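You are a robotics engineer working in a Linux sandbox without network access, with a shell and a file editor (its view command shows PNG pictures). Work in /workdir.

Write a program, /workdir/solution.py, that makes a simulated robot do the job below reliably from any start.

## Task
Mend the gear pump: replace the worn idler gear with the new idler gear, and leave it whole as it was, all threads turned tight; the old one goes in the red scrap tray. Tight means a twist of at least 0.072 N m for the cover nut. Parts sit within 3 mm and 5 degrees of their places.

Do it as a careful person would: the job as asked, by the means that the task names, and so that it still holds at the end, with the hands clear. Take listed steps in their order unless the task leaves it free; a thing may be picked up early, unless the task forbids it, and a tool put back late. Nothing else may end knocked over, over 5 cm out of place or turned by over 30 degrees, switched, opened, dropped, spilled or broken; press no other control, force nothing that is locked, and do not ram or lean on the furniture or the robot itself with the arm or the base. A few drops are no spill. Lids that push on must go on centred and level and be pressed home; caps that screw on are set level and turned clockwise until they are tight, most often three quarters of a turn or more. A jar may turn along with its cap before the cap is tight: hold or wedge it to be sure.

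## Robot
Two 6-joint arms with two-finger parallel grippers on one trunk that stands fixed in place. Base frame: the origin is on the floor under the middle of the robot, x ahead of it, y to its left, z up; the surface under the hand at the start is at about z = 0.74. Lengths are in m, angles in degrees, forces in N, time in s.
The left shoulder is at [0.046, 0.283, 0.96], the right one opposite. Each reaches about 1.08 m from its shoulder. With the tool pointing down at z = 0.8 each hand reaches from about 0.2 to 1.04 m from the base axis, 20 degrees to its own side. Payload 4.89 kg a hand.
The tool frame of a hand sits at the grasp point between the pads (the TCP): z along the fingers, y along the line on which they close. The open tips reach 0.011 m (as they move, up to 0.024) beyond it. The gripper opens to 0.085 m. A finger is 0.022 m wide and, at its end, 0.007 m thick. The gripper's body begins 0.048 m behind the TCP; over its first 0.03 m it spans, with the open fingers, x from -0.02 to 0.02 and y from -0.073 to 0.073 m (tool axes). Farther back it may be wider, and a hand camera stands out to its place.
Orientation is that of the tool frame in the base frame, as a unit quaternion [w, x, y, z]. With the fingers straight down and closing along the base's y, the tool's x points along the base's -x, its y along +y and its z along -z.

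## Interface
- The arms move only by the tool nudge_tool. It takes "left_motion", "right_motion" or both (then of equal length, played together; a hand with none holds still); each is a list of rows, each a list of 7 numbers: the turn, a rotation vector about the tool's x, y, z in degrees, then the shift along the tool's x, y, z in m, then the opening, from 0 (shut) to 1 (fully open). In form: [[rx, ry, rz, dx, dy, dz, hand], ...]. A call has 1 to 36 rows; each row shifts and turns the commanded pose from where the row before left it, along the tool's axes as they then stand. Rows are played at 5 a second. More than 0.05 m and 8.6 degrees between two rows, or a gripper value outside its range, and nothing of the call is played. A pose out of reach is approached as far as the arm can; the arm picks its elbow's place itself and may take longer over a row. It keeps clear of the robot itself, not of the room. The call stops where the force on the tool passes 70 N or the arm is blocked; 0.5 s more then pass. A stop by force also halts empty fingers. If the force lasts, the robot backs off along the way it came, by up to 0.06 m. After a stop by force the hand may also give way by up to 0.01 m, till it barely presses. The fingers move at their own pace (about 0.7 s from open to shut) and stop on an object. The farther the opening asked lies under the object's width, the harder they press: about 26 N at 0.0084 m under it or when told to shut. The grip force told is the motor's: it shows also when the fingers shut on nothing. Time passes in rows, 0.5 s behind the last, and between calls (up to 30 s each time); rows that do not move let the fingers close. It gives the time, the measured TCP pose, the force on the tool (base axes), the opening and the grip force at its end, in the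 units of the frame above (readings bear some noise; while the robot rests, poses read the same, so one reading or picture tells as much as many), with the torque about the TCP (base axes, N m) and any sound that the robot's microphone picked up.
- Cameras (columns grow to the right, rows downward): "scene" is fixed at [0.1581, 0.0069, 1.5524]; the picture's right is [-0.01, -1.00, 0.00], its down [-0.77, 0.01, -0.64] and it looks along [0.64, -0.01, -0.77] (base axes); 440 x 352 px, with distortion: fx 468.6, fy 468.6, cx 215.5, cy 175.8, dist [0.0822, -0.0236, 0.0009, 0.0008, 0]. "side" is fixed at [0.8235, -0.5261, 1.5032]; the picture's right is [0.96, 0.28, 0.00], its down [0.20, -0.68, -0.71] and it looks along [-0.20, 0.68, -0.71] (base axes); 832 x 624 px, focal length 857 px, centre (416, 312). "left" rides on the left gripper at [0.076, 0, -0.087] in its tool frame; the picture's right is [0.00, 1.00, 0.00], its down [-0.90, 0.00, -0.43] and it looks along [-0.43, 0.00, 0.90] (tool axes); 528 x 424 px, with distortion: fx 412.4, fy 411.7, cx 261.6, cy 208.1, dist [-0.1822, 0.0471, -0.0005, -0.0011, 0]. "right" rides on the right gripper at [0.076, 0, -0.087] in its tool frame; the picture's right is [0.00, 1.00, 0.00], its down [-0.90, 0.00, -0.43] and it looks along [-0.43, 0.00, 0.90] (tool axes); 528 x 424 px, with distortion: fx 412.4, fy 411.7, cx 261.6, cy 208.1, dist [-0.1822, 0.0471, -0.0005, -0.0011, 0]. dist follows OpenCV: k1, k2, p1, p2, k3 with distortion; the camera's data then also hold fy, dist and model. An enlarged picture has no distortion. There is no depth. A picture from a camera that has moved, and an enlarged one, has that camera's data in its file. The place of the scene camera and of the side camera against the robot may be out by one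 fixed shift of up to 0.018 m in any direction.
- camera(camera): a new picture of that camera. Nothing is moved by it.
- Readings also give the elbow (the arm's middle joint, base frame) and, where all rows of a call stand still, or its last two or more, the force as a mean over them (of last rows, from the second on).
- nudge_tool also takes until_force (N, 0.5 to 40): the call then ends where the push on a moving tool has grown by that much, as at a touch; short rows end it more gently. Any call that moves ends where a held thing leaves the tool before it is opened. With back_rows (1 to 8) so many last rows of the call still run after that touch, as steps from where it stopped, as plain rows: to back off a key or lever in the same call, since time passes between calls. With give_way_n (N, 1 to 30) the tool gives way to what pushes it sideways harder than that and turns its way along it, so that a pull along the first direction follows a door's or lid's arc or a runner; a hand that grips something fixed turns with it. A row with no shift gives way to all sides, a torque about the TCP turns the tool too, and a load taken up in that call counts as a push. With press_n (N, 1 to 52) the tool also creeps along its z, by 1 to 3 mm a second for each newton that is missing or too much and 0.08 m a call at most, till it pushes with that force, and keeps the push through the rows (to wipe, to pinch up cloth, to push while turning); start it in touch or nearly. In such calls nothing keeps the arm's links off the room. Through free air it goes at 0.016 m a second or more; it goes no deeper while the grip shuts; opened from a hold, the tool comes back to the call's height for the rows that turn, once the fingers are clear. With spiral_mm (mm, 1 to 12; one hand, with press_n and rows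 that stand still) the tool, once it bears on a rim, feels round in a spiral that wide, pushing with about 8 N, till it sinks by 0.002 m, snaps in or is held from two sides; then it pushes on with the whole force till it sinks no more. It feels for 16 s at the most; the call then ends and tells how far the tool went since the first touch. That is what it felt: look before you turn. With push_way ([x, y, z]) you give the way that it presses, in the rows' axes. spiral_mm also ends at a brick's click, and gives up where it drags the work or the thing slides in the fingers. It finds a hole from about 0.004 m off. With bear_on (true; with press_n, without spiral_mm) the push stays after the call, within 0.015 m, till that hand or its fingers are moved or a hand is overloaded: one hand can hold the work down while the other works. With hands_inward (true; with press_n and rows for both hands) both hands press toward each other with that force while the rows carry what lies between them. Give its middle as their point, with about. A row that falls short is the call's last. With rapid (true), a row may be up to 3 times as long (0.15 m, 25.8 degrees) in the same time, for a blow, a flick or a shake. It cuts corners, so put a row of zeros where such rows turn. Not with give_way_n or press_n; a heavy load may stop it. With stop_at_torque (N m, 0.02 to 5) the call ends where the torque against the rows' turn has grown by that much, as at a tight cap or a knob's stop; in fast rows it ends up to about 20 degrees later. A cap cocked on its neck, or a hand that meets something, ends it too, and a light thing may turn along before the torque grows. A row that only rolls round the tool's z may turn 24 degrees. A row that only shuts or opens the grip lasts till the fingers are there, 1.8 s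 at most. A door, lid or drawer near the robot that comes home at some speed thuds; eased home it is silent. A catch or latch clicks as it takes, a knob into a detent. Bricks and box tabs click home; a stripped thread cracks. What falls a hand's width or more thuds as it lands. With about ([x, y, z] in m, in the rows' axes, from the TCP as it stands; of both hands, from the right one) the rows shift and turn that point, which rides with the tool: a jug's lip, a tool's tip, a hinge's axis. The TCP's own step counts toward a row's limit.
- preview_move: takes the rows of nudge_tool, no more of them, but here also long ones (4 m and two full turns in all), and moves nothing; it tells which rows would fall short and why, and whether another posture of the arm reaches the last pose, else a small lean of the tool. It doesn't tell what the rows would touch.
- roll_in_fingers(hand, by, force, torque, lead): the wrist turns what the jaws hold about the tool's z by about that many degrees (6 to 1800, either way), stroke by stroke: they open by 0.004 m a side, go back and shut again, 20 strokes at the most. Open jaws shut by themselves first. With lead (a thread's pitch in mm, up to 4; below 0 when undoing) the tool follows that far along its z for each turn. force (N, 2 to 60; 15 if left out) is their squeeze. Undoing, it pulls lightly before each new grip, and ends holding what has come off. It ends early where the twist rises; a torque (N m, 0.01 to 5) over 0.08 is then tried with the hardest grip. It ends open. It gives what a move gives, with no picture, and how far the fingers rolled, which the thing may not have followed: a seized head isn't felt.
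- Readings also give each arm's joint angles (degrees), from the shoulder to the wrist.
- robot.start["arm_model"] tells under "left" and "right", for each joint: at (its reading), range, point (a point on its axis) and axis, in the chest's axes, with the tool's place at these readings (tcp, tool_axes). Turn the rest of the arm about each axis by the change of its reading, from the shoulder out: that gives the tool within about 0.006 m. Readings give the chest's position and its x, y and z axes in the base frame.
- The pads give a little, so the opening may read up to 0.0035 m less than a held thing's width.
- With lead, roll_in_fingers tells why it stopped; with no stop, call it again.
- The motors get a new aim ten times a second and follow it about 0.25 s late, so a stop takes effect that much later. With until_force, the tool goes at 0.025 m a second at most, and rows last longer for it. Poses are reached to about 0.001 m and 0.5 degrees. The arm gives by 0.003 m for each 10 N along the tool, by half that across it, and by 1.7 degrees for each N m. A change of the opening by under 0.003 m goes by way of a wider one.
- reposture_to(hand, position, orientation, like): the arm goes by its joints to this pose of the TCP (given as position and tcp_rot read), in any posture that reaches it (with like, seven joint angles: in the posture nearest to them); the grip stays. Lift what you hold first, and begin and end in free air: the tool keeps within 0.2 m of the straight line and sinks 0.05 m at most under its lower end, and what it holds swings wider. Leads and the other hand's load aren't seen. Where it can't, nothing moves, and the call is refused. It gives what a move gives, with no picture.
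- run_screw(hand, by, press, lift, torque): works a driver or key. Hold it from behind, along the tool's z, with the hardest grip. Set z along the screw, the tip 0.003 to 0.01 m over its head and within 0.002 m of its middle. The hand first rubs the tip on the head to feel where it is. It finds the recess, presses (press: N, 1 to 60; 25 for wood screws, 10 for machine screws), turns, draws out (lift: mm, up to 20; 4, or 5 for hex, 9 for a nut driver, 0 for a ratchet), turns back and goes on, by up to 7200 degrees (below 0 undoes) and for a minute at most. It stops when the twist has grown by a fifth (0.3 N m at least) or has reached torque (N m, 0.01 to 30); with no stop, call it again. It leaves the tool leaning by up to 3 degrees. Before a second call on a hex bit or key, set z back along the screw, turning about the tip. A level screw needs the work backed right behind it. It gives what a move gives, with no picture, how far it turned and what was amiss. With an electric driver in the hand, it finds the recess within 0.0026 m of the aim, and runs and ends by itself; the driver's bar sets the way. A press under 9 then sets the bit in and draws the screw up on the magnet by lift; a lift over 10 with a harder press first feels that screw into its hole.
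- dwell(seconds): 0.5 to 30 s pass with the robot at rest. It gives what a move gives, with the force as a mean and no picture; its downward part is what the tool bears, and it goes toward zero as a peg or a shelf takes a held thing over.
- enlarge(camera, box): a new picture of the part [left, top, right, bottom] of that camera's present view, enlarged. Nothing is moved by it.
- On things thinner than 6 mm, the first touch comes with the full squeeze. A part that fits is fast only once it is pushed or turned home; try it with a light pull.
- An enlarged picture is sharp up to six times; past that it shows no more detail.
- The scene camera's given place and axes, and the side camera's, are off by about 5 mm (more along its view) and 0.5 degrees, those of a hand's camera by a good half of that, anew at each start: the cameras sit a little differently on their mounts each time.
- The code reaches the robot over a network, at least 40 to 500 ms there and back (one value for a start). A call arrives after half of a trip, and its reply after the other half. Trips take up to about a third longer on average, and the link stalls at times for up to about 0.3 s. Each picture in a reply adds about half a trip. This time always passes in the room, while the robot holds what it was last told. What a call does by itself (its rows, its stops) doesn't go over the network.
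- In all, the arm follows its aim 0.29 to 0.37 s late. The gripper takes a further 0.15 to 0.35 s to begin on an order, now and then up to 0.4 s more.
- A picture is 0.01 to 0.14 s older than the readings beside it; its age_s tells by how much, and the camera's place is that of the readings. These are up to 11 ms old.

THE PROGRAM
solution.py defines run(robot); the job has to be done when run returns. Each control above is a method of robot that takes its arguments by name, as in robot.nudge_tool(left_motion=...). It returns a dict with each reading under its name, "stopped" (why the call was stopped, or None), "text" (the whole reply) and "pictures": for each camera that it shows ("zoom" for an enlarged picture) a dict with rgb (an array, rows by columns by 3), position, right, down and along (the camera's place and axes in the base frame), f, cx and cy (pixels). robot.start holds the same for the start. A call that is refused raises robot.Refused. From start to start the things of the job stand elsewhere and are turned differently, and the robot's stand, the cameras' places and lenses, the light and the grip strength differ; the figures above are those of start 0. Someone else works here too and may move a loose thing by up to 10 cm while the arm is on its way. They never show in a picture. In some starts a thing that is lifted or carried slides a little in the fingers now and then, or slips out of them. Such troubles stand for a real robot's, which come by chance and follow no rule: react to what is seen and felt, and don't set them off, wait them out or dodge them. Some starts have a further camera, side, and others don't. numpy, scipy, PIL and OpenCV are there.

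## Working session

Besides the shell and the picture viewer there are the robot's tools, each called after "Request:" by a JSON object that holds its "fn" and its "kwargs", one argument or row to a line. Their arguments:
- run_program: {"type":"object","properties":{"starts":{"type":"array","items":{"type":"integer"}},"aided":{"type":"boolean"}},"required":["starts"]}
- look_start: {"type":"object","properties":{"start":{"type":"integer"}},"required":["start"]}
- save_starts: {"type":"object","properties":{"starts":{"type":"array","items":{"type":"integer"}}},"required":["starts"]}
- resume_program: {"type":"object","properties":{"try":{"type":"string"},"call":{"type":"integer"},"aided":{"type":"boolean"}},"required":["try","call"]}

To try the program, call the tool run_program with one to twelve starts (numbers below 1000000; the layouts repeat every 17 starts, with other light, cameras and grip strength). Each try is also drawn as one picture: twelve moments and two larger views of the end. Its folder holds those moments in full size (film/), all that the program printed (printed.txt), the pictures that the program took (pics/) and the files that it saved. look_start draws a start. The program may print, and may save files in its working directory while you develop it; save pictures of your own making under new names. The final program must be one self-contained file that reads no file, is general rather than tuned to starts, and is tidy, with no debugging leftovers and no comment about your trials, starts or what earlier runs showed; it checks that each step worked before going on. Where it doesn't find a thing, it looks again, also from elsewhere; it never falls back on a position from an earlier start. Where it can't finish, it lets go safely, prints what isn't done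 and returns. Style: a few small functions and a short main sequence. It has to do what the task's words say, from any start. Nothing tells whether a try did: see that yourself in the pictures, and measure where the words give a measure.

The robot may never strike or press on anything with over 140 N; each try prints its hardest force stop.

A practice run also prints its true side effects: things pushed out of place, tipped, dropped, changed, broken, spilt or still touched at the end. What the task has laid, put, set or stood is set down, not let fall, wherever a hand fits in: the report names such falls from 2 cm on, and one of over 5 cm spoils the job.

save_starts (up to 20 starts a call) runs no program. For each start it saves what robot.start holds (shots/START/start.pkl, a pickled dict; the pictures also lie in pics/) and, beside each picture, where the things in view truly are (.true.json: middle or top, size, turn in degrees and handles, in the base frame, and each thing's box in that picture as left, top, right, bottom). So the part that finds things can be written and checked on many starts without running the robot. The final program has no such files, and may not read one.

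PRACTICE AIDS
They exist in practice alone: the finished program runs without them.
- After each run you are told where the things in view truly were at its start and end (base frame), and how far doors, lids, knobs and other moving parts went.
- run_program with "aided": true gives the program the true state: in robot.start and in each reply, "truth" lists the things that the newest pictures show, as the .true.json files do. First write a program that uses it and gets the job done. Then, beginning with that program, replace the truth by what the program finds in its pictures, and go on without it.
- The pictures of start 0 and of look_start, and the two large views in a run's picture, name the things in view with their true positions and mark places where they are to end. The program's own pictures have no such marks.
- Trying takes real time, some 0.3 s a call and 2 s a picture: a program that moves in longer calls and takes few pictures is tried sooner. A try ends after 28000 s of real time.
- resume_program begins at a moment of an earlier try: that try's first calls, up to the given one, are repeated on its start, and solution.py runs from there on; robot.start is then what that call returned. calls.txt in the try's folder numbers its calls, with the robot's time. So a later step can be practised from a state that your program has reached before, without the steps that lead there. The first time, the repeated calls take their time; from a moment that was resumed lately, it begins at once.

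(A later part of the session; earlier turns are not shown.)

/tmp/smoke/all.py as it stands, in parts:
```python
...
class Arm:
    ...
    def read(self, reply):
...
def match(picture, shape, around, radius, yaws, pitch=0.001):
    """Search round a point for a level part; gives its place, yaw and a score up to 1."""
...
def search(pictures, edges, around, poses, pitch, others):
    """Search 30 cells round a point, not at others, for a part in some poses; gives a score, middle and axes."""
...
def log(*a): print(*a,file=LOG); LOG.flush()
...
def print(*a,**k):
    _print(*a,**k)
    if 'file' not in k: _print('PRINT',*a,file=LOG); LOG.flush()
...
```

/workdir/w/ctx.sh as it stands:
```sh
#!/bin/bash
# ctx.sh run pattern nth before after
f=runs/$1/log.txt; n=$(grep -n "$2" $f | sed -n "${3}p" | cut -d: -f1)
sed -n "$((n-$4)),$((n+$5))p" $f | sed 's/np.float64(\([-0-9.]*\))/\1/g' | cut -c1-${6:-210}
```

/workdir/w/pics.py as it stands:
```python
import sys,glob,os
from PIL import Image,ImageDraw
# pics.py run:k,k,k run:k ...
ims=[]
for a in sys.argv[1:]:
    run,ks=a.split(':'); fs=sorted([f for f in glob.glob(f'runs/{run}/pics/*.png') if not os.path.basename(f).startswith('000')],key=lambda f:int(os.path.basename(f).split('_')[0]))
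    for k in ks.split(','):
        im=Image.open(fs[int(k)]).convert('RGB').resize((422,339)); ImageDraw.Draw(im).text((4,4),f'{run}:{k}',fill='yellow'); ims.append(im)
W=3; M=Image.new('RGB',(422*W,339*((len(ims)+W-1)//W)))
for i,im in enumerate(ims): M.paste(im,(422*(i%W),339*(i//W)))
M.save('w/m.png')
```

Request:
{"fn": "run_program", "kwargs": {
  "starts": [63,65,67,68,74,75,76,77,78,79,80,81],
  "aided": true
}}

```text
start 63: the program ran to its end; ended at 1300 s after 581 calls; force stops 0; side effects: none; picture: runs/022_start63/film.png
truly, at the start (base frame, m): new idler gear middle [0.812, 0.427, 0.79], turned 23.0 degrees; pump cover middle [0.62, 0.362, 0.827], turned 0.0 degrees; cover nut middle [0.58, 0.332, 0.836], turned 0.0 degrees; cover nut middle [0.58, 0.392, 0.836], turned 0.0 degrees; cover nut middle [0.66, 0.332, 0.836], turned 0.0 degrees; cover nut middle [0.66, 0.392, 0.836], turned 0.0 degrees; scrap top [0.45, 0.382, 0.744], turned 6.0 degrees; red scrap tray middle [0.45, 0.382, 0.755], turned 6.0 degrees
truly, at the end (base frame, m): new idler gear middle [0.636, 0.362, 0.804], turned 127.0 degrees; pump cover middle [0.62, 0.362, 0.827], turned 1.0 degrees; cover nut middle [0.58, 0.332, 0.841], turned 5.0 degrees; cover nut middle [0.58, 0.392, 0.841], turned -48.0 degrees; cover nut middle [0.66, 0.332, 0.841], turned 4.0 degrees; cover nut middle [0.66, 0.392, 0.841], turned 130.0 degrees; worn idler gear middle [0.447, 0.389, 0.77], turned 22.0 degrees; scrap top [0.45, 0.382, 0.744], turned 6.0 degrees; red scrap tray middle [0.45, 0.382, 0.755], turned 6.0 degrees
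take_off, nut 1: it slipped out of the fingers
take_off, the cover: it slipped out of the fingers
scrap, the worn gear: it slipped out of the fingers
put_in, the new gear: it slipped out of the fingers
put_in, the new gear: the fingers did not shut on it
put_in, the new gear: the fingers did not shut on it
The pump is mended.
ended at 1299.4 s, calls 581

start 65: the program ran to its end; ended at 1699 s after 766 calls; force stops 0; side effects: none; picture: runs/022_start65/film.png
truly, at the start (base frame, m): new idler gear middle [0.768, 0.472, 0.79], turned -6.0 degrees; pump cover middle [0.62, 0.412, 0.827], turned 0.0 degrees; cover nut middle [0.58, 0.382, 0.836], turned 0.0 degrees; cover nut middle [0.58, 0.442, 0.836], turned 0.0 degrees; cover nut middle [0.66, 0.382, 0.836], turned 0.0 degrees; cover nut middle [0.66, 0.442, 0.836], turned 0.0 degrees; scrap top [0.454, 0.399, 0.744], turned 0.0 degrees; leaflet middle [0.586, 0.664, 0.873], turned -9.0 degrees; red scrap tray middle [0.454, 0.399, 0.755], turned 0.0 degrees
truly, at the end (base frame, m): new idler gear middle [0.636, 0.412, 0.804], turned 18.0 degrees; pump cover middle [0.62, 0.412, 0.827], turned 0.0 degrees; cover nut middle [0.58, 0.382, 0.841], turned -49.0 degrees; cover nut middle [0.58, 0.442, 0.841], turned 17.0 degrees; cover nut middle [0.66, 0.382, 0.841], turned 130.0 degrees; cover nut middle [0.66, 0.442, 0.841], turned -45.0 degrees; worn idler gear middle [0.454, 0.399, 0.77], turned 15.0 degrees; scrap top [0.454, 0.399, 0.744], turned 0.0 degrees; red scrap tray middle [0.454, 0.399, 0.755], turned 0.0 degrees; leaflet middle [0.586, 0.664, 0.873], turned -9.0 degrees
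take_off, nut 4: it slipped out of the fingers
take_off, the cover: it slipped out of the fingers
take_off, the cover: the fingers did not come down round it
scrap, the worn gear: it slipped out of the fingers
put_in, the new gear: it slipped out of the fingers
screw_on, nut 3: it slipped out of the fingers
screw_on, nut 1: the fingers did not shut on it
screw_on, nut 1: it slipped out of the fingers
screw_on, nut 1: it slipped out of the fingers
The pump is mended.
ended at 1698.6 s, calls 766

start 67: the program ran to its end; ended at 1789 s after 765 calls; force stops 0; side effects: none; picture: runs/022_start67/film.png
truly, at the start (base frame, m): new idler gear middle [0.827, -0.121, 0.79], turned -78.0 degrees; pump cover middle [0.694, -0.041, 0.827], turned -45.0 degrees; cover nut middle [0.645, -0.034, 0.836], turned -45.0 degrees; cover nut middle [0.687, 0.008, 0.836], turned -45.0 degrees; cover nut middle [0.701, -0.091, 0.836], turned -45.0 degrees; cover nut middle [0.744, -0.048, 0.836], turned -45.0 degrees; scrap top [0.554, 0.081, 0.744], turned -28.0 degrees; gear block middle [0.84, -0.18, 0.758], turned -78.0 degrees; red scrap tray middle [0.554, 0.081, 0.755], turned -28.0 degrees; leaflet middle [0.961, 0.076, 0.873], turned -59.0 degrees
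truly, at the end (base frame, m): new idler gear middle [0.827, -0.121, 0.79], turned -78.0 degrees; pump cover middle [0.694, -0.041, 0.827], turned -45.0 degrees; cover nut middle [0.716, 0.079, 0.75], turned -16.0 degrees; cover nut middle [0.666, 0.035, 0.755], turned 136.0 degrees; cover nut middle [0.822, -0.061, 0.75], turned -135.0 degrees; cover nut middle [0.751, -0.156, 0.75], turned 165.0 degrees; scrap top [0.554, 0.081, 0.744], turned -28.0 degrees; gear block middle [0.84, -0.18, 0.758], turned -78.0 degrees
take_off, nut 2: it slipped out of the fingers
take_off, nut 4: it slipped out of the fingers
take_off, nut 4: it was not found
take_off, nut 4: it was not found
take_off, nut 4: it was not found
take_off, nut 4: it was not found
take_off, nut 4: it was not found
take_off, nut 4: it was not found
take_off, nut 4: it was not found
Stopped: nut 4 failed again and again. Not done: take_off, nut 4; take_off, the cover; identify, the worn gear; scrap, the worn gear; put_in, the new gear; put_in, the cover; screw_on, nut 4; screw_on, nut 3; screw_on, nut 2; screw_on, nut 1; scrap, the worn gear
ended at 1789.4 s, calls 765

start 68: the program ran to its end; ended at 1010 s after 412 calls; force stops 0; side effects: none; picture: runs/022_start68/film.png
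truly, at the start (base frame, m): new idler gear middle [0.834, -0.089, 0.79], turned -29.0 degrees; pump cover middle [0.694, -0.041, 0.827], turned -45.0 degrees; cover nut middle [0.645, -0.034, 0.836], turned -45.0 degrees; cover nut middle [0.687, 0.009, 0.836], turned -45.0 degrees; cover nut middle [0.701, -0.09, 0.836], turned -45.0 degrees; cover nut middle [0.744, -0.048, 0.836], turned -45.0 degrees; scrap top [0.593, 0.113, 0.744], turned -72.0 degrees; red scrap tray middle [0.593, 0.113, 0.755], turned -72.0 degrees; leaflet middle [0.925, 0.156, 0.873], turned -47.0 degrees
truly, at the end (base frame, m): new idler gear middle [0.706, -0.052, 0.804], turned 8.0 degrees; pump cover middle [0.695, -0.041, 0.827], turned -45.0 degrees; cover nut middle [0.645, -0.034, 0.841], turned 22.0 degrees; cover nut middle [0.687, 0.009, 0.841], turned -36.0 degrees; cover nut middle [0.701, -0.09, 0.841], turned -43.0 degrees; cover nut middle [0.744, -0.048, 0.841], turned 19.0 degrees; worn idler gear middle [0.593, 0.115, 0.77], turned -27.0 degrees; scrap top [0.593, 0.113, 0.744], turned -72.0 degrees; red scrap tray middle [0.593, 0.113, 0.755], turned -72.0 degrees; leaflet middle [0.925, 0.156, 0.873], turned -47.0 degrees
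take_off, nut 1: it slipped out of the fingers
take_off, the cover: it slipped out of the fingers
put_in, the new gear: it slipped out of the fingers
put_in, the cover: it slipped out of the fingers
screw_on, nut 2: it slipped out of the fingers
The pump is mended.
ended at 1009.6 s, calls 412

start 74: the program ran to its end; ended at 1531 s after 600 calls; force stops 0; side effects: none; picture: runs/022_start74/film.png
truly, at the start (base frame, m): new idler gear middle [0.633, -0.266, 0.79], turned -35.0 degrees; pump cover middle [0.624, -0.112, 0.827], turned -45.0 degrees; cover nut middle [0.574, -0.105, 0.836], turned -45.0 degrees; cover nut middle [0.617, -0.062, 0.836], turned -45.0 degrees; cover nut middle [0.631, -0.161, 0.836], turned -45.0 degrees; cover nut middle [0.673, -0.119, 0.836], turned -45.0 degrees; scrap top [0.523, 0.076, 0.744], turned -57.0 degrees; gear block middle [0.683, -0.3, 0.758], turned -35.0 degrees; red scrap tray middle [0.523, 0.076, 0.755], turned -57.0 degrees; leaflet middle [0.888, -0.057, 0.873], turned -37.0 degrees
truly, at the end (base frame, m): new idler gear middle [0.635, -0.123, 0.804], turned 10.0 degrees; pump cover middle [0.623, -0.112, 0.827], turned -45.0 degrees; cover nut middle [0.521, -0.046, 0.75], turned 45.0 degrees; cover nut middle [0.617, -0.062, 0.842], turned -99.0 degrees; cover nut middle [0.763, -0.311, 0.747], turned -175.0 degrees; cover nut middle [0.646, -0.226, 0.75], turned 14.0 degrees; worn idler gear middle [0.525, 0.082, 0.77], turned -27.0 degrees; scrap top [0.523, 0.076, 0.744], turned -57.0 degrees; red scrap tray middle [0.523, 0.076, 0.755], turned -57.0 degrees; leaflet middle [0.888, -0.057, 0.873], turned -37.0 degrees; gear block middle [0.682, -0.301, 0.758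], turned -35.0 degrees
put_in, the new gear: it slipped out of the fingers
put_in, the cover: it slipped out of the fingers
screw_on, nut 4: it slipped out of the fingers
screw_on, nut 4: it did not come off
screw_on, nut 4: it did not come off
screw_on, nut 4: it did not come off
screw_on, nut 4: it did not come off
screw_on, nut 4: it did not come off
screw_on, nut 4: it did not come off
screw_on, nut 4: it did not come off
Stopped: nut 4 failed again and again. Not done: screw_on, nut 4; screw_on, nut 3; screw_on, nut 2; screw_on, nut 1; scrap, the worn gear
ended at 1530.5 s, calls 600

start 75: the program ran to its end; ended at 932 s after 407 calls; force stops 0; side effects: none; picture: runs/022_start75/film.png
truly, at the start (base frame, m): new idler gear middle [0.685, -0.27, 0.79], turned -42.0 degrees; pump cover middle [0.659, -0.076, 0.827], turned -45.0 degrees; cover nut middle [0.61, -0.069, 0.836], turned -45.0 degrees; cover nut middle [0.652, -0.027, 0.836], turned -45.0 degrees; cover nut middle [0.666, -0.126, 0.836], turned -45.0 degrees; cover nut middle [0.709, -0.083, 0.836], turned -45.0 degrees; scrap top [0.521, 0.028, 0.744], turned -59.0 degrees; red scrap tray middle [0.521, 0.028, 0.755], turned -59.0 degrees; gear block middle [0.729, -0.31, 0.758], turned -42.0 degrees
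truly, at the end (base frame, m): new idler gear middle [0.67, -0.088, 0.804], turned -28.0 degrees; pump cover middle [0.659, -0.077, 0.827], turned -45.0 degrees; cover nut middle [0.61, -0.069, 0.841], turned -39.0 degrees; cover nut middle [0.652, -0.027, 0.841], turned -37.0 degrees; cover nut middle [0.666, -0.126, 0.841], turned -45.0 degrees; cover nut middle [0.709, -0.083, 0.841], turned -43.0 degrees; worn idler gear middle [0.524, 0.031, 0.77], turned -27.0 degrees; scrap top [0.521, 0.028, 0.744], turned -59.0 degrees; red scrap tray middle [0.521, 0.028, 0.755], turned -59.0 degrees
take_off, nut 3: it slipped out of the fingers
put_in, the new gear: it slipped out of the fingers
put_in, the cover: it slipped out of the fingers
screw_on, nut 1: the fingers did not shut on it
The pump is mended.
ended at 932.0 s, calls 407

start 76: the program ran to its end; ended at 677 s after 277 calls; force stops 0; side effects: gp cover on the floor; picture: runs/022_start76/film.png
truly, at the start (base frame, m): new idler gear middle [0.822, -0.097, 0.79], turned -64.0 degrees; pump cover middle [0.765, 0.03, 0.827], turned -45.0 degrees; cover nut middle [0.716, 0.037, 0.836], turned -45.0 degrees; cover nut middle [0.758, 0.079, 0.836], turned -45.0 degrees; cover nut middle [0.772, -0.02, 0.836], turned -45.0 degrees; cover nut middle [0.815, 0.023, 0.836], turned -45.0 degrees; scrap top [0.606, 0.157, 0.744], turned -45.0 degrees; red scrap tray middle [0.606, 0.157, 0.755], turned -45.0 degrees; leaflet middle [0.914, 0.236, 0.873], turned -64.0 degrees
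truly, at the end (base frame, m): drive gear middle [0.754, 0.041, 0.795], turned -48.0 degrees; new idler gear middle [0.822, -0.097, 0.79], turned -64.0 degrees; pump cover middle [-0.331, -1.044, 0.009], turned -157.0 degrees; cover nut middle [0.665, 0.086, 0.75], turned 163.0 degrees; cover nut middle [0.734, 0.154, 0.75], turned -15.0 degrees; cover nut middle [0.72, -0.081, 0.75], turned -16.0 degrees; cover nut middle [0.87, -0.062, 0.75], turned 105.0 degrees; worn idler gear middle [0.776, 0.019, 0.804], turned -26.0 degrees; scrap top [0.606, 0.157, 0.744], turned -45.0 degrees; leaflet middle [0.914, 0.236, 0.873], turned -64.0 degrees; red scrap tray middle [0.606, 0.157, 0.755], turned -45.0 degrees; gear block middle [0.848, -0.151, 0.758], turned -64.0 degrees
take_off, nut 2: it slipped out of the fingers
take_off, nut 3: it slipped out of the fingers
take_off, the cover: it slipped out of the fingers
take_off, the cover: the fingers did not shut on it
take_off, the cover: the fingers did not shut on it
take_off, the cover: the fingers did not shut on it
take_off, the cover: the fingers did not shut on it
take_off, the cover: the fingers did not shut on it
take_off, the cover: the fingers did not shut on it
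take_off, the cover: the fingers did not shut on it
Stopped: the cover failed again and again. Not done: take_off, the cover; identify, the worn gear; scrap, the worn gear; put_in, the new gear; put_in, the cover; screw_on, nut 4; screw_on, nut 3; screw_on, nut 2; screw_on, nut 1; scrap, the worn gear
ended at 677.0 s, calls 277

start 77: the program ran to its end; ended at 1121 s after 517 calls; force stops 0; side effects: none; picture: runs/022_start77/film.png
truly, at the start (base frame, m): new idler gear middle [0.726, 0.498, 0.79], turned -25.0 degrees; pump cover middle [0.57, 0.362, 0.827], turned 0.0 degrees; cover nut middle [0.53, 0.332, 0.836], turned 0.0 degrees; cover nut middle [0.53, 0.392, 0.836], turned 0.0 degrees; cover nut middle [0.61, 0.332, 0.836], turned 0.0 degrees; cover nut middle [0.61, 0.392, 0.836], turned 0.0 degrees; scrap top [0.39, 0.418, 0.744], turned 13.0 degrees; leaflet middle [0.517, 0.675, 0.873], turned -2.0 degrees; red scrap tray middle [0.39, 0.418, 0.755], turned 13.0 degrees
truly, at the end (base frame, m): new idler gear middle [0.586, 0.362, 0.804], turned -18.0 degrees; pump cover middle [0.57, 0.361, 0.827], turned 0.0 degrees; cover nut middle [0.53, 0.332, 0.841], turned 6.0 degrees; cover nut middle [0.53, 0.392, 0.841], turned -106.0 degrees; cover nut middle [0.61, 0.332, 0.841], turned 5.0 degrees; cover nut middle [0.61, 0.392, 0.841], turned -49.0 degrees; worn idler gear middle [0.364, 0.428, 0.762], turned -36.0 degrees; scrap top [0.367, 0.416, 0.744], turned 3.0 degrees; red scrap tray middle [0.367, 0.416, 0.755], turned 3.0 degrees; leaflet middle [0.517, 0.676, 0.873], turned -2.0 degrees
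take_off, nut 2: it slipped out of the fingers
take_off, nut 4: it slipped out of the fingers
take_off, nut 4: it slipped out of the fingers
scrap, the worn gear: it slipped out of the fingers
put_in, the cover: it slipped out of the fingers
screw_on, nut 4: it slipped out of the fingers
The pump is mended.
ended at 1121.3 s, calls 517

start 78: the program ran to its end; ended at 1051 s after 461 calls; force stops 0; side effects: none; picture: runs/022_start78/film.png
truly, at the start (base frame, m): new idler gear middle [0.922, -0.076, 0.79], turned -72.0 degrees; pump cover middle [0.694, -0.041, 0.827], turned -45.0 degrees; cover nut middle [0.645, -0.034, 0.836], turned -45.0 degrees; cover nut middle [0.687, 0.009, 0.836], turned -45.0 degrees; cover nut middle [0.701, -0.09, 0.836], turned -45.0 degrees; cover nut middle [0.744, -0.048, 0.836], turned -45.0 degrees; scrap top [0.632, 0.134, 0.744], turned -36.0 degrees; red scrap tray middle [0.632, 0.134, 0.755], turned -36.0 degrees; leaflet middle [0.898, 0.188, 0.873], turned -47.0 degrees; gear block middle [0.94, -0.133, 0.758], turned -72.0 degrees
truly, at the end (base frame, m): new idler gear middle [0.706, -0.052, 0.804], turned -135.0 degrees; pump cover middle [0.695, -0.04, 0.827], turned -45.0 degrees; cover nut middle [0.645, -0.034, 0.842], turned -37.0 degrees; cover nut middle [0.687, 0.009, 0.841], turned -36.0 degrees; cover nut middle [0.701, -0.09, 0.841], turned -43.0 degrees; cover nut middle [0.744, -0.048, 0.841], turned 19.0 degrees; worn idler gear middle [0.636, 0.137, 0.77], turned -28.0 degrees; scrap top [0.632, 0.134, 0.744], turned -36.0 degrees; red scrap tray middle [0.632, 0.134, 0.755], turned -36.0 degrees; leaflet middle [0.898, 0.188, 0.873], turned -47.0 degrees
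take_off, nut 1: it slipped out of the fingers
take_off, nut 2: it slipped out of the fingers
screw_on, nut 3: it slipped out of the fingers
screw_on, nut 1: it slipped out of the fingers
screw_on, nut 1: it slipped out of the fingers
The pump is mended.
ended at 1050.7 s, calls 461

start 79: the program ran to its end; ended at 2042 s after 836 calls; force stops 0; side effects: none; picture: runs/022_start79/film.png
truly, at the start (base frame, m): new idler gear middle [0.766, 0.465, 0.79], turned 23.0 degrees; pump cover middle [0.62, 0.512, 0.827], turned 0.0 degrees; cover nut middle [0.58, 0.482, 0.836], turned 0.0 degrees; cover nut middle [0.58, 0.542, 0.836], turned 0.0 degrees; cover nut middle [0.66, 0.482, 0.836], turned 0.0 degrees; cover nut middle [0.66, 0.542, 0.836], turned 0.0 degrees; scrap top [0.422, 0.465, 0.744], turned 6.0 degrees; red scrap tray middle [0.422, 0.465, 0.755], turned 6.0 degrees; leaflet middle [0.749, 0.79, 0.873], turned 11.0 degrees
truly, at the end (base frame, m): new idler gear middle [0.636, 0.512, 0.804], turned 162.0 degrees; pump cover middle [0.62, 0.512, 0.827], turned 0.0 degrees; cover nut middle [0.58, 0.482, 0.841], turned -38.0 degrees; cover nut middle [0.58, 0.542, 0.841], turned -32.0 degrees; cover nut middle [0.66, 0.482, 0.841], turned -41.0 degrees; cover nut middle [0.66, 0.542, 0.841], turned -36.0 degrees; worn idler gear middle [0.422, 0.465, 0.77], turned 16.0 degrees; scrap top [0.422, 0.465, 0.744], turned 6.0 degrees; red scrap tray middle [0.422, 0.465, 0.755], turned 6.0 degrees
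take_off, nut 3: it slipped out of the fingers
take_off, nut 3: it did not come off
take_off, nut 3: it did not come off
take_off, nut 3: it did not come off
scrap, the worn gear: it slipped out of the fingers
put_in, the new gear: it slipped out of the fingers
put_in, the new gear: the fingers did not come down round it
put_in, the new gear: the fingers did not come down round it
put_in, the cover: it slipped out of the fingers
screw_on, nut 3: the fingers did not shut on it
screw_on, nut 3: it slipped out of the fingers
screw_on, nut 2: it slipped out of the fingers
screw_on, nut 2: it did not come off
screw_on, nut 2: it did not come off
screw_on, nut 2: it did not come off
The pump is mended.
ended at 2041.5 s, calls 836

start 80: the program ran to its end; ended at 1629 s after 629 calls; force stops 0; side effects: none; picture: runs/022_start80/film.png
truly, at the start (base frame, m): new idler gear middle [0.812, 0.427, 0.79], turned 23.0 degrees; pump cover middle [0.62, 0.362, 0.827], turned 0.0 degrees; cover nut middle [0.58, 0.332, 0.836], turned 0.0 degrees; cover nut middle [0.58, 0.392, 0.836], turned 0.0 degrees; cover nut middle [0.66, 0.332, 0.836], turned 0.0 degrees; cover nut middle [0.66, 0.392, 0.836], turned 0.0 degrees; scrap top [0.45, 0.382, 0.744], turned 6.0 degrees; red scrap tray middle [0.45, 0.382, 0.755], turned 6.0 degrees; leaflet middle [0.724, 0.674, 0.873], turned -3.0 degrees
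truly, at the end (base frame, m): new idler gear middle [0.636, 0.362, 0.804], turned -162.0 degrees; pump cover middle [0.62, 0.363, 0.827], turned 0.0 degrees; cover nut middle [0.58, 0.332, 0.841], turned -175.0 degrees; cover nut middle [0.58, 0.392, 0.841], turned 72.0 degrees; cover nut middle [0.66, 0.332, 0.841], turned 4.0 degrees; cover nut middle [0.66, 0.392, 0.841], turned -50.0 degrees; worn idler gear middle [0.45, 0.377, 0.762], turned 25.0 degrees; scrap top [0.45, 0.382, 0.744], turned 6.0 degrees; red scrap tray middle [0.45, 0.382, 0.755], turned 6.0 degrees
take_off, nut 2: it slipped out of the fingers
scrap, the worn gear: it slipped out of the fingers
put_in, the new gear: it slipped out of the fingers
screw_on, nut 4: the fingers did not shut on it
screw_on, nut 4: it slipped out of the fingers
screw_on, nut 2: it slipped out of the fingers
The pump is mended.
ended at 1628.5 s, calls 629

start 81: the program ran to its end; ended at 873 s after 390 calls; force stops 0; side effects: none; picture: runs/022_start81/film.png
truly, at the start (base frame, m): new idler gear middle [0.785, 0.492, 0.79], turned -5.0 degrees; pump cover middle [0.62, 0.462, 0.827], turned 0.0 degrees; cover nut middle [0.58, 0.432, 0.836], turned 0.0 degrees; cover nut middle [0.58, 0.492, 0.836], turned 0.0 degrees; cover nut middle [0.66, 0.432, 0.836], turned 0.0 degrees; cover nut middle [0.66, 0.492, 0.836], turned 0.0 degrees; scrap top [0.411, 0.469, 0.744], turned -8.0 degrees; red scrap tray middle [0.411, 0.469, 0.755], turned -8.0 degrees; leaflet middle [0.603, 0.768, 0.873], turned -5.0 degrees
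truly, at the end (base frame, m): 
take_off, nut 1: it slipped out of the fingers
put_in, the new gear: it slipped out of the fingers
put_in, the cover: it slipped out of the fingers
put_in, the cover: the fingers did not shut on it
put_in, the cover: the fingers did not shut on it
put_in, the cover: the fingers did not shut on it
put_in, the cover: the fingers did not shut on it
put_in, the cover: the fingers did not shut on it
put_in, the cover: the fingers did not shut on it
put_in, the cover: the fingers did not shut on it
Stopped: the cover failed again and again. Not done: put_in, the cover; screw_on, nut 4; screw_on, nut 3; screw_on, nut 2; screw_on, nut 1; scrap, the worn gear
ended at 872.6 s, calls 390
```

```bash
cd /workdir; echo 74; w/ctx.sh 022_start74 "provoked drop screw_on" 1 3 48 170 | grep -v picture | cut -c1-165; echo 79;  w/ctx.sh 022_start79 "take_off, nut 3: it did not come off" 3 10 30 170 | grep -v picture | cut -c1-165
```

```text
74
      #315 t=765.1 n=3 p=[616.3 -62.1 874.4] yaw=171.2 lean=[ 0. -0.] w=13.2 g=25.2 F=[0.12, -0.04, -0.07] T=-0.03  
      #316 t=767.4 n=5 p=[616.1 -60.6 872.4] yaw=171.2 lean=[ 0. -0.] w=25.6 g=0.1 F=[0.23, -0.11, 0.2] T=0.02  
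      #317 t=768.9 n=1 p=[615.9 -62.  871.2] yaw=171.1 lean=[-0.2  0.1] w=13.2 g=24.7 F=[-0.53, -2.18, 0.13] T=-0.02  
!!! provoked drop screw_on nut 4 down [-40.6  29.6 131.1]
PRINT screw_on, nut 4: it slipped out of the fingers
  > free nut 4
  > let_go nut 4
      #318 t=770.2 n=1 p=[615.8 -60.9 871. ] yaw=171.1 lean=[-0.2  0.1] w=24.0 g=0.1 F=[0.05, -0.72, -0.11] T=-0.01  
>> screw_on nut 4
  > examine nut 4 [615.9 -62.1 828.1]
      #319 t=771.8 n=3 p=[615.8 -61.  886.2] yaw=171.1 lean=[-0.2  0.1] w=24.0 g=0.0 F=[-0.07, 0.21, 0.27] T=0.0  
      #320 t=777.1 n=16 p=[621.9 -51.4 922.2] yaw=-109.1 lean=[-0.1  0.1] w=85.0 g=0.1 F=[0.04, 0.15, 0.61] T=0.04  
      #322 t=780.3 n=9 p=[604.9 -64.1 922. ] yaw=20.9 lean=[ 0.  -0.1] w=85.0 g=0.1 F=[-0.22, -0.27, 0.01] T=-0.01  
  = examined True mine [616.5 -62.3 842.1] tilt 0 yaw 52 | cover nut est-true [-0.5 -0.3  0.1] yaw -99.0 tilt 0
  > unscrew nut 4 [616.7 -62.2 826.1]
      #324 t=786.4 n=11 p=[616.3 -61.9 884.3] yaw=-128.0 lean=[ 0.2 -0.3] w=22.2 g=0.0 F=[0.31, -0.01, -0.18] T=0.03  
      #325 t=787.9 n=3 p=[617.  -61.7 858.6] yaw=-128.0 lean=[0.  0.3] w=22.2 g=0.1 F=[0.15, 0.33, -0.14] T=0.02  
  > hold nut 4 <-128 0> 0.013 0
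      #326 t=789.4 n=1 p=[616.9 -61.7 858.7] yaw=-128.0 lean=[0.  0.3] w=13.2 g=24.8 F=[0.0, 0.22, 0.19] T=-0.03  
  = held [-0.5  0.  16.6]
      #327 t=792.9 n=13 p=[616.5 -62.2 858.5] yaw=171.3 lean=[0.4 0.1] w=13.2 g=24.2 F=[-0.4, 2.6, -0.2] T=-0.01  
      #328 t=794.4 n=7 p=[616.5 -62.2 858.5] yaw=171.4 lean=[0.2 0.1] w=13.2 g=24.9 F=[0.6, -0.7, 0.1] T=0.0 {'until_force': 8} 
      #329 t=799.1 n=17 p=[616.6 -63.2 859.2] yaw=-128.7 lean=[ 0. -0.] w=22.6 g=0.0 F=[-0.08, 0.36, 0.3] T=-0.03  
  > hold nut 4 <-129 0> 0.013 0
      #330 t=800.6 n=1 p=[616.3 -63.  859.2] yaw=-128.7 lean=[0.1 0. ] w=12.9 g=24.8 F=[-0.84, 0.17, 0.07] T=-0.01  
  = held [ 0.9 -0.  16.2]
      #331 t=804.1 n=13 p=[615.7 -62.1 860.3] yaw=171.3 lean=[0.2 0.1] w=12.9 g=24.8 F=[1.6, 2.7, -0.5] T=-0.02  
      #332 t=805.9 n=7 p=[615.8 -62.1 860.3] yaw=171.3 lean=[0.  0.2] w=12.9 g=24.7 F=[-1.0, 0.0, 1.0] T=-0.02 {'until_force': 8} 
      #333 t=810.6 n=17 p=[619.4 -63.5 859.5] yaw=-129.1 lean=[-0.1 -0. ] w=22.3 g=0.0 F=[0.13, -0.01, 0.03] T=-0.02  
  > hold nut 4 <-129 0> 0.013 0
      #334 t=812.3 n=1 p=[617.  -61.8 859.7] yaw=-128.9 lean=[0.2 0.2] w=12.8 g=24.5 F=[-2.97, 1.95, 0.35] T=-0.02  
  = held [-0.5  0.  16.7]
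      #335 t=815.8 n=13 p=[617.  -62.3 860.6] yaw=171.5 lean=[ 0.2 -0.1] w=13.0 g=25.1 F=[-0.3, 3.3, -0.1] T=0.01  
      #336 t=817.5 n=7 p=[617.  -62.3 860.6] yaw=171.5 lean=[ 0.1 -0. ] w=13.0 g=24.8 F=[0.6, 2.6, -0.6] T=-0.02 {'until_force': 8} 
      #337 t=822.2 n=17 p=[617.1 -62.5 859.7] yaw=-128.9 lean=[ 0. -0.] w=22.3 g=0.1 F=[0.17, -0.11, 0.12] T=-0.01  
  > hold nut 4 <-129 0> 0.013 0
      #338 t=823.7 n=1 p=[616.8 -62.3 859.8] yaw=-128.9 lean=[0.2 0.2] w=13.1 g=25.2 F=[-0.67, 0.73, 0.18] T=-0.01  
  = held [ 0.  -0.  16.8]
      #339 t=827.3 n=13 p=[616.9 -62.1 860.8] yaw=171.4 lean=[-0.  -0.1] w=13.1 g=24.7 F=[0.7, 1.3, -0.2] T=0.03  
      #340 t=829.0 n=7 p=[616.9 -62.1 860.8] yaw=171.2 lean=[ 0.1 -0.1] w=13.1 g=24.9 F=[0.3, 0.4, -0.6] T=0.01 {'until_force': 8} 
      #341 t=833.7 n=17 p=[617.2 -62.9 859.4] yaw=-128.7 lean=[-0.2 -0.2] w=22.2 g=0.0 F=[0.0, 0.0, -0.31] T=0.03  
  > hold nut 4 <-129 0> 0.013 0
      #342 t=835.1 n=1 p=[616.5 -62.6 859.3] yaw=-128.6 lean=[0.4 0. ] w=12.7 g=24.8 F=[-1.54, 1.17, 0.05] T=0.02  
  = held [ 0.4 -0.  16.3]
      #343 t=838.6 n=13 p=[617.4 -62.3 860.2] yaw=171.5 lean=[ 0.1 -0.1] w=12.7 g=24.6 F=[2.5, 2.8, 0.7] T=-0.02  
      #344 t=840.3 n=7 p=[617.4 -62.3 860.2] yaw=171.7 lean=[ 0.1 -0.1] w=12.7 g=25.5 F=[-0.5, -0.1, -0.4] T=0.0 {'until_force': 8} 
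      #345 t=845.0 n=17 p=[616.5 -62.2 860. ] yaw=-128.7 lean=[-0.   0.1] w=22.6 g=0.1 F=[0.08, -0.42, -0.06] T=0.01  
  > hold nut 4 <-129 0> 0.013 0
      #346 t=846.7 n=1 p=[616.6 -62.3 860.1] yaw=-128.7 lean=[-0.   0.1] w=12.9 g=24.7 F=[0.41, -0.31, 0.15] T=-0.02  
  = held [ 0.2 -0.  17.1]
79
      #217 t=550.0 n=1 p=[659.2 481.1 859.4] yaw=-130.9 lean=[ 0.3 -0. ] w=12.8 g=31.0 F=[-0.85, 0.41, 0.03] T=0.0  
  = held [ 1.1  0.  16.7]
      #218 t=553.3 n=13 p=[660.5 481.7 860.3] yaw=169.0 lean=[ 0.3 -0. ] w=12.8 g=30.6 F=[1.0, 2.4, -0.5] T=-0.01  
      #219 t=554.7 n=7 p=[660.5 481.7 860.3] yaw=169.3 lean=[ 0.2 -0. ] w=12.8 g=30.9 F=[2.6, 1.7, 0.3] T=-0.01 {'until_force': 8} 
      #220 t=559.2 n=17 p=[660.1 480.8 859.7] yaw=-131.4 lean=[ 0.  -0.1] w=22.5 g=0.1 F=[0.26, 0.29, -0.3] T=-0.01  
  > hold nut 3 <-131 0> 0.013 0
      #221 t=560.7 n=1 p=[659.7 481.3 859.7] yaw=-131.3 lean=[0.1 0. ] w=12.8 g=31.0 F=[-1.01, 0.91, 0.16] T=-0.01  
  = held [ 0.6 -0.  17. ]
      #222 t=564.0 n=13 p=[659.9 481.9 859.9] yaw=169.0 lean=[ 0.2 -0.3] w=13.0 g=31.4 F=[1.8, 1.0, -0.5] T=0.02  
      #223 t=565.4 n=7 p=[660.  482.  859.9] yaw=168.9 lean=[ 0.1 -0.1] w=13.0 g=30.7 F=[0.4, 1.2, -0.5] T=-0.03 {'until_force': 8} 
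PRINT take_off, nut 3: it did not come off
  > free nut 3
      #224 t=567.0 n=9 p=[660.  481.9 859.9] yaw=169.0 lean=[ 0.2 -0.1] w=13.0 g=30.3 F=[-0.9, 0.5, 0.8] T=-0.03 {'until_force': 10} 
  > let_go nut 3
      #225 t=568.7 n=1 p=[659.2 481.2 860.2] yaw=169.0 lean=[ 0.2 -0.1] w=24.3 g=0.1 F=[0.7, 0.36, -0.1] T=0.0  
>> take_off nut 3
  > examine nut 3 [660.7 481.8 842.9]
      #226 t=570.0 n=3 p=[659.3 481.2 885.6] yaw=169.0 lean=[ 0.2 -0.1] w=24.3 g=0.1 F=[-0.28, 0.02, 0.33] T=0.02  
      #227 t=574.7 n=14 p=[653.8 486.8 935.3] yaw=-41.3 lean=[-0.2 -0.2] w=84.9 g=0.0 F=[-0.46, 0.17, 0.16] T=0.0  
      #229 t=577.1 n=8 p=[660.1 472.9 934.7] yaw=78.9 lean=[0.1 0.2] w=84.9 g=0.2 F=[0.33, 0.07, -0.25] T=-0.02  
  = examined True mine [660.3 481.8 840.7] tilt 0 yaw 48 | cover nut est-true [ 0.3 -0.2 -1.3] yaw -102.0 tilt 0
  > unscrew nut 3 [660.1 481.9 825.8]
      #231 t=583.4 n=14 p=[659.7 481.5 885.1] yaw=-131.8 lean=[-0.1  0.2] w=22.7 g=0.0 F=[-0.04, -0.02, -0.16] T=0.0  
      #232 t=584.7 n=3 p=[659.6 481.7 857.9] yaw=-132.4 lean=[ 0.3 -0.1] w=22.7 g=0.1 F=[0.49, -0.02, -0.28] T=0.0  
  > hold nut 3 <-132 0> 0.013 0
      #233 t=586.0 n=1 p=[659.6 481.6 858.4] yaw=-132.2 lean=[ 0.3 -0.1] w=12.6 g=31.0 F=[0.1, -0.13, 0.55] T=0.0  
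  = held [ 0.4  0.  17.7]
      #234 t=589.3 n=13 p=[660.1 481.9 859.3] yaw=168.7 lean=[ 0.1 -0.1] w=12.6 g=31.0 F=[0.8, -1.3, -1.9] T=-0.01  
      #235 t=590.9 n=7 p=[660.1 481.9 859.3] yaw=168.7 lean=[ 0.1 -0.2] w=12.6 g=31.2 F=[-1.0, -0.2, -1.4] T=0.0 {'until_force': 8} 
      #236 t=595.4 n=17 p=[660.1 482.2 858.1] yaw=-131.3 lean=[ 0. -0.] w=22.6 g=0.1 F=[-0.15, -0.11, -0.17] T=0.03  
  > hold nut 3 <-131 0> 0.013 0
      #237 t=596.7 n=1 p=[660.  482.3 858.3] yaw=-131.2 lean=[ 0. -0.] w=12.7 g=31.2 F=[-0.41, 0.52, 0.73] T=0.0  
  = held [-0.3  0.  16.6]
      #238 t=600.0 n=13 p=[659.6 482.2 859. ] yaw=168.7 lean=[-0.1 -0.2] w=13.2 g=30.9 F=[0.6, -0.8, 0.0] T=-0.05  
      #239 t=601.4 n=7 p=[659.6 482.2 859. ] yaw=168.7 lean=[-0.1 -0.2] w=13.2 g=30.7 F=[-0.4, 0.0, 0.2] T=0.0 {'until_force': 8} 
      #240 t=605.9 n=17 p=[660.7 481.3 859.4] yaw=-131.2 lean=[-0.   0.1] w=22.4 g=0.0 F=[0.0, -0.07, -0.01] T=-0.02  
  > hold nut 3 <-131 0> 0.013 0
      #241 t=607.2 n=1 p=[660.2 481.8 859.4] yaw=-131.2 lean=[-0.   0.1] w=13.4 g=31.1 F=[-1.65, 1.17, 0.04] T=-0.05  
  = held [-0.  -0.  16.7]
```

```bash
cd /workdir && for r in 76 81; do echo $r; sed 's/np.float64(\([-0-9.]*\))/\1/g' runs/022_start$r/log.txt | awk '/provoked drop .* the cover/{f=1} f' | grep "provoked\|picture\|examined\|> take\|PRINT\|!!!" | head -12 | cut -c1-170; done; echo 67; sed 's/np.float64(\([-0-9.]*\))/\1/g' runs/022_start67/log.txt | awk '/provoked drop take_off nut 4/{f=1} f' | grep "provoked\|picture\|= changes\|> examine\|PRINT" | head -40 | cut -c1-170 | sed 's/ *#[0-9]* picture/ p/' | tr '\n' ' '; grep "= pump" runs/022_start67/log.txt
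```

```text
76
!!! provoked drop take_off the cover across [ -81.1 -110.7  149.8]
PRINT take_off, the cover: it slipped out of the fingers
>> take_off the cover
      #179 picture 12
      #181 picture 13
      #183 picture 14
  = examined False mine [629.6   8.9 744. ] tilt 0 yaw -45 | pump cover est-true [ 960.6 1052.9  735. ] yaw -157.0 tilt 180
      #185 picture 15
      #187 picture 16
      #189 picture 17
      #191 picture 18
      #193 picture 19
81
!!! provoked drop put_in the cover across [ 29.6  16.8 148.3]
PRINT put_in, the cover: it slipped out of the fingers
      #310 picture 36
      #312 picture 37
      #314 picture 38
  = examined True mine [619.9 462.3 814.7] tilt 0 yaw -0 | pump cover est-true [-209.1 -128.7  -51.3] yaw 0.0 tilt 0
  > take the cover [619.9 462.3 818.7] <-0 0> 0.023
PRINT put_in, the cover: the fingers did not shut on it
      #323 picture 39
      #325 picture 40
  = examined True mine [620.1 462.  814.3] tilt 0 yaw -0 | pump cover est-true [-208.9 -129.   -51.7] yaw 0.0 tilt 0
  > take the cover [620.1 462.  818.3] <-0 23> 0.023
67
!!! provoked drop take_off nut 4 across [-75.8  40.9 143. ] PRINT take_off, nut 4: it slipped out of the fingers   > examine nut 4 [669.4  41.5 750.6]  p 10  p 11  p 12  p 13  p 14  p 15  p 16  p 17  p 18  p 19   = changes [[-38.0, 30.0], [-40.0, -28.0], [38.0, -27.0], [-79.0, 37.0], [-69.0, 101.0], [122.0, -43.0], [40.0, 31.0], [105.0, 76.0]]   > examine nut 4 [688.3   7.  828.6]  p 20  p 21  p 22   > examine nut 4 [646.3 -33.  828.6]  p 23  p 24  p 25   > examine nut 4 [702.3 -87.  828.6]  p 26  p 27  p 28   > examine nut 4 [687.1   8.5 836.6]  p 29  p 30  p 31   > examine nut 4 [664.3  41.  750.6]  p 32  p 33  p 34   > examine nut 4 [744.3 -47.  828.6]  p 35  p 36  p 37   > examine nut 4 [566.3 229.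  750.6]  p 38   = pump [694.3 -41.  740.6] -44.87346480572045
```

```bash
cd /workdir && cat > w/t37.py <<'EOF'
import glob,re,sys
for d in sorted(glob.glob('runs/02[012]_start*')):
    L=open(d+'/log.txt').read().split('\n'); nom=0
    for i,l in enumerate(L):
        if '> unscrew' not in l: continue
        again='examined' in L[i-1]
        j=i+1; out=[]
        while j<len(L) and not re.match(r'  > (park|insert|carry|free)|PRINT',L[j]):
            if "'until_force': 8" in L[j]:
                z=lambda s: float(re.search(r'p=\[.*? ([\d.]+) *\]',s).group(1)); F=lambda s: re.search(r'F=\[.*?, .*?, (.*?)\]',s).group(1)
                out.append(f"{z(L[j-3]):.1f}>{z(L[j-1]):.1f}({F(L[j-1])})>{z(L[j]):.1f}")
            j+=1
        n=sum('> hold' in x for x in L[i:j])
        if again and not (d.endswith('74') and nom>1): print(d[5:],'AGAIN',L[i-1].split('|')[1][10:].strip(),'strokes',n,' '.join(out[-3:]),'FAIL' if L[j].startswith('PRINT') else ''); nom+=1
        elif not again and d.endswith(('74','79')): print(d[5:],'strokes',n,' '.join(out))
EOF
python3 w/t37.py; grep -A3 "'until_force': 8" runs/022_start74/log.txt | grep until | sed -n '3p;12p' | cut -c1-400; grep -h "how far\|went" runs/022_start74/printed.txt | head -3
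```

```text
020_start46 AGAIN est-true [-0.1  0.1  0.5] yaw -108.0 tilt 0 strokes 1 858.7>859.0(-2.9)>869.6 
020_start46 AGAIN est-true [ 0.  -0.2  0.3] yaw -58.0 tilt 0 strokes 1 859.0>859.9(0.2)>870.2 
020_start46 AGAIN est-true [-0.  -0.   0.5] yaw -109.0 tilt 0 strokes 1 858.4>860.3(0.3)>870.2 
020_start47 AGAIN est-true [-0.1 -0.2  0.9] yaw -97.0 tilt 0 strokes 1 859.5>860.4(1.1)>870.0 
020_start48 AGAIN est-true [ 0.  -0.5  0.1] yaw -105.0 tilt 0 strokes 1 858.5>859.1(0.0)>869.5 
020_start48 AGAIN est-true [ 0.1 -0.3  0.5] yaw -103.0 tilt 0 strokes 1 858.8>860.0(-0.4)>870.2 
020_start48 AGAIN est-true [0.  0.  1.5] yaw -56.0 tilt 0 strokes 1 858.5>860.5(0.5)>870.5 
020_start51 AGAIN est-true [0.5 0.5 0.4] yaw -100.0 tilt 0 strokes 1 858.5>859.9(-0.1)>870.2 
020_start51 AGAIN est-true [-0.   0.2  0.6] yaw -128.0 tilt 0 strokes 1 858.8>859.6(0.2)>869.2 
020_start53 AGAIN est-true [ 0.  -0.5  0. ] yaw -110.0 tilt 0 strokes 1 858.3>859.6(-0.3)>869.9 
020_start53 AGAIN est-true [-0.1 -0.4  0.8] yaw -59.0 tilt 0 strokes 1 858.9>859.8(0.1)>870.1 
020_start59 AGAIN est-true [0.3 0.2 0.6] yaw 91.0 tilt 0 strokes 1 859.0>859.3(-0.4)>870.0 
020_start60 AGAIN est-true [ 0.3 -0.2  0.2] yaw -150.0 tilt 0 strokes 2 858.5>859.0(0.2)>859.2 859.2>860.3(-0.4)>870.6 
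020_start61 AGAIN est-true [-0.3 -0.3  1. ] yaw -103.0 tilt 0 strokes 1 858.2>860.1(-0.2)>869.5 
021_start62 AGAIN est-true [ 0.3 -0.6 -0.5] yaw -98.0 tilt 0 strokes 1 858.7>859.4(0.3)>869.6 
021_start63 AGAIN est-true [-0.  -0.3  0.7] yaw -140.0 tilt 0 strokes 1 858.3>859.8(-0.7)>869.6 
021_start69 AGAIN est-true [0.2 0.4 0.8] yaw -108.0 tilt 0 strokes 1 859.5>860.6(0.0)>870.2 
021_start70 AGAIN est-true [-0.1 -0.1 -0.7] yaw -56.0 tilt 0 strokes 1 858.4>860.5(-0.6)>869.2 
021_start70 AGAIN est-true [ 0.  -0.3 -0.1] yaw -110.0 tilt 0 strokes 2 858.7>859.1(0.2)>859.3 859.0>860.7(0.3)>870.5 
021_start72 AGAIN est-true [-0.3 -0.1  0. ] yaw -101.0 tilt 0 strokes 1 858.7>859.9(0.0)>869.5 
021_start73 AGAIN est-true [-0.4 -0.1  1.3] yaw -99.0 tilt 0 strokes 1 859.6>860.4(0.4)>869.8 
022_start63 AGAIN est-true [ 0.  -0.4  0.1] yaw -146.0 tilt 0 strokes 1 858.2>859.1(-1.0)>869.1 
022_start68 AGAIN est-true [-0.6  0.1  0.7] yaw -113.0 tilt 0 strokes 1 859.6>860.3(0.5)>870.0 
022_start68 AGAIN est-true [-0.1 -0.2 -0.1] yaw -98.0 tilt 0 strokes 1 858.8>859.0(-0.2)>869.2 
022_start74 strokes 7 858.5>859.6(-0.1)>859.6 858.7>859.6(0.0)>869.6
022_start74 strokes 7 859.0>860.0(-0.1)>860.0 858.2>859.5(0.6)>869.7
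022_start74 strokes 7 858.4>859.4(-3.0)>859.4 859.1>860.3(0.4)>870.4
022_start74 strokes 7 859.4>860.3(-0.2)>860.3 858.4>859.1(-0.5)>869.3
022_start74 AGAIN est-true [-0.5 -0.3  0.1] yaw -99.0 tilt 0 strokes 8 860.1>860.8(1.7)>860.9 859.2>860.1(0.4)>860.2 858.8>859.8(-0.4)>859.8 FAIL
022_start74 AGAIN est-true [-0.4 -0.3  0.8] yaw -99.0 tilt 0 strokes 7 860.2>860.4(-0.2)>860.4 858.5>860.6(-1.7)>860.6 859.5>860.5(0.0)>860.5 FAIL
022_start76 AGAIN est-true [-0.2 -0.1  0.2] yaw 156.0 tilt 0 strokes 1 859.1>860.0(0.2)>869.6 
022_start76 AGAIN est-true [-0.1  0.4  0.2] yaw -152.0 tilt 0 strokes 1 859.3>860.3(-0.8)>869.3 
022_start77 AGAIN est-true [0.3 0.  0.4] yaw -54.0 tilt 0 strokes 1 858.7>860.4(0.6)>870.5 
022_start77 AGAIN est-true [ 0.2 -0.2  1. ] yaw -106.0 tilt 0 strokes 2 860.8>860.7(0.1)>861.0 860.5>860.5(0.3)>870.8 
022_start78 AGAIN est-true [-0.6 -0.2  0.9] yaw -96.0 tilt 0 strokes 2 858.6>859.2(-0.8)>859.2 859.6>860.7(-0.4)>871.0 
022_start79 strokes 7 858.6>859.4(0.3)>859.4 858.2>859.9(-0.2)>869.7
022_start79 strokes 7 858.6>859.8(-3.3)>859.8 858.2>859.1(-0.1)>869.5
022_start79 strokes 7 858.5>859.5(-2.0)>859.5 858.6>859.5(-0.1)>869.6
022_start79 AGAIN est-true [-0.3 -0.2 -0. ] yaw -97.0 tilt 0 strokes 8 859.3>860.6(-1.0)>860.6 859.3>860.5(0.4)>860.5 859.0>859.9(-1.0)>859.9 FAIL
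022_start79 AGAIN est-true [-0.1  0.1  0.1] yaw -101.0 tilt 0 strokes 8 859.0>859.9(0.5)>859.9 859.4>860.4(-0.2)>860.4 859.5>860.6(-0.4)>860.6 FAIL
022_start79 AGAIN est-true [-0.  -0.5 -0.2] yaw -103.0 tilt 0 strokes 8 859.7>860.1(-0.2)>860.1 859.4>860.3(-0.5)>860.3 859.7>859.9(-0.5)>859.9 FAIL
022_start79 AGAIN est-true [ 0.3 -0.2 -1.3] yaw -102.0 tilt 0 strokes 9 859.3>860.1(-0.5)>860.1 859.8>860.7(-0.2)>860.7 859.9>860.8(-0.2)>870.3 
022_start79 strokes 7 858.5>859.5(-2.7)>859.5 858.8>860.0(0.2)>869.5
022_start79 AGAIN est-true [-0.1 -0.1 -1. ] yaw -104.0 tilt 0 strokes 1 858.5>859.6(1.0)>869.7 
022_start79 AGAIN est-true [-0.2 -0.1 -0. ] yaw -98.0 tilt 0 strokes 8 858.8>859.8(-3.0)>859.8 859.4>859.7(0.3)>859.8 859.4>860.4(-0.6)>860.4 FAIL
022_start79 AGAIN est-true [ 0.2 -0.  -0.5] yaw -100.0 tilt 0 strokes 8 859.1>859.9(-0.1)>859.9 859.0>860.8(0.0)>860.8 858.8>860.1(-0.6)>860.1 FAIL
022_start79 AGAIN est-true [ 0.1 -0.3 -1. ] yaw -98.0 tilt 0 strokes 9 858.9>860.1(-0.4)>860.1 859.7>860.6(-0.1)>860.6 859.4>860.5(-0.4)>860.5 FAIL
022_start79 AGAIN est-true [-0.2 -0.4 -0. ] yaw -98.0 tilt 0 strokes 1 858.5>859.6(2.0)>869.4 
022_start81 AGAIN est-true [-0.3 -0.3  1. ] yaw -97.0 tilt 0 strokes 1 859.0>860.8(-0.5)>870.7 
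      #69 t=186.4 n=7 p=[ 574.  -104.5  860. ] yaw=168.9 lean=[0.  0.1] w=12.8 g=24.8 F=[-1.5, 0.1, 0.1] T=0.01 {'until_force': 8} 
      #340 t=829.0 n=7 p=[616.9 -62.1 860.8] yaw=171.2 lean=[ 0.1 -0.1] w=13.1 g=24.9 F=[0.3, 0.4, -0.6] T=0.01 {'until_force': 8} 
```

```bash
cd /workdir && grep "examined\|> take\|PRINT" runs/022_start76/log.txt | tail -12 | head -5 | cut -c1-170; python3 w/pics.py 022_start81:36,37,38 022_start67:10,11,12,32,33,34
```

```text
  = examined True mine [765.3  29.6 814.1] tilt 0 yaw -45 | pump cover est-true [1096.3 1073.6  805.1] yaw -157.0 tilt 180
  > take the cover [765.3  29.6 818.1] <-45 0> 0.023
PRINT take_off, the cover: the fingers did not shut on it
>> take_off the cover
  = examined True mine [765.   29.8 814.1] tilt 0 yaw -45 | pump cover est-true [1096.  1073.8  805.1] yaw -157.0 tilt 180
```

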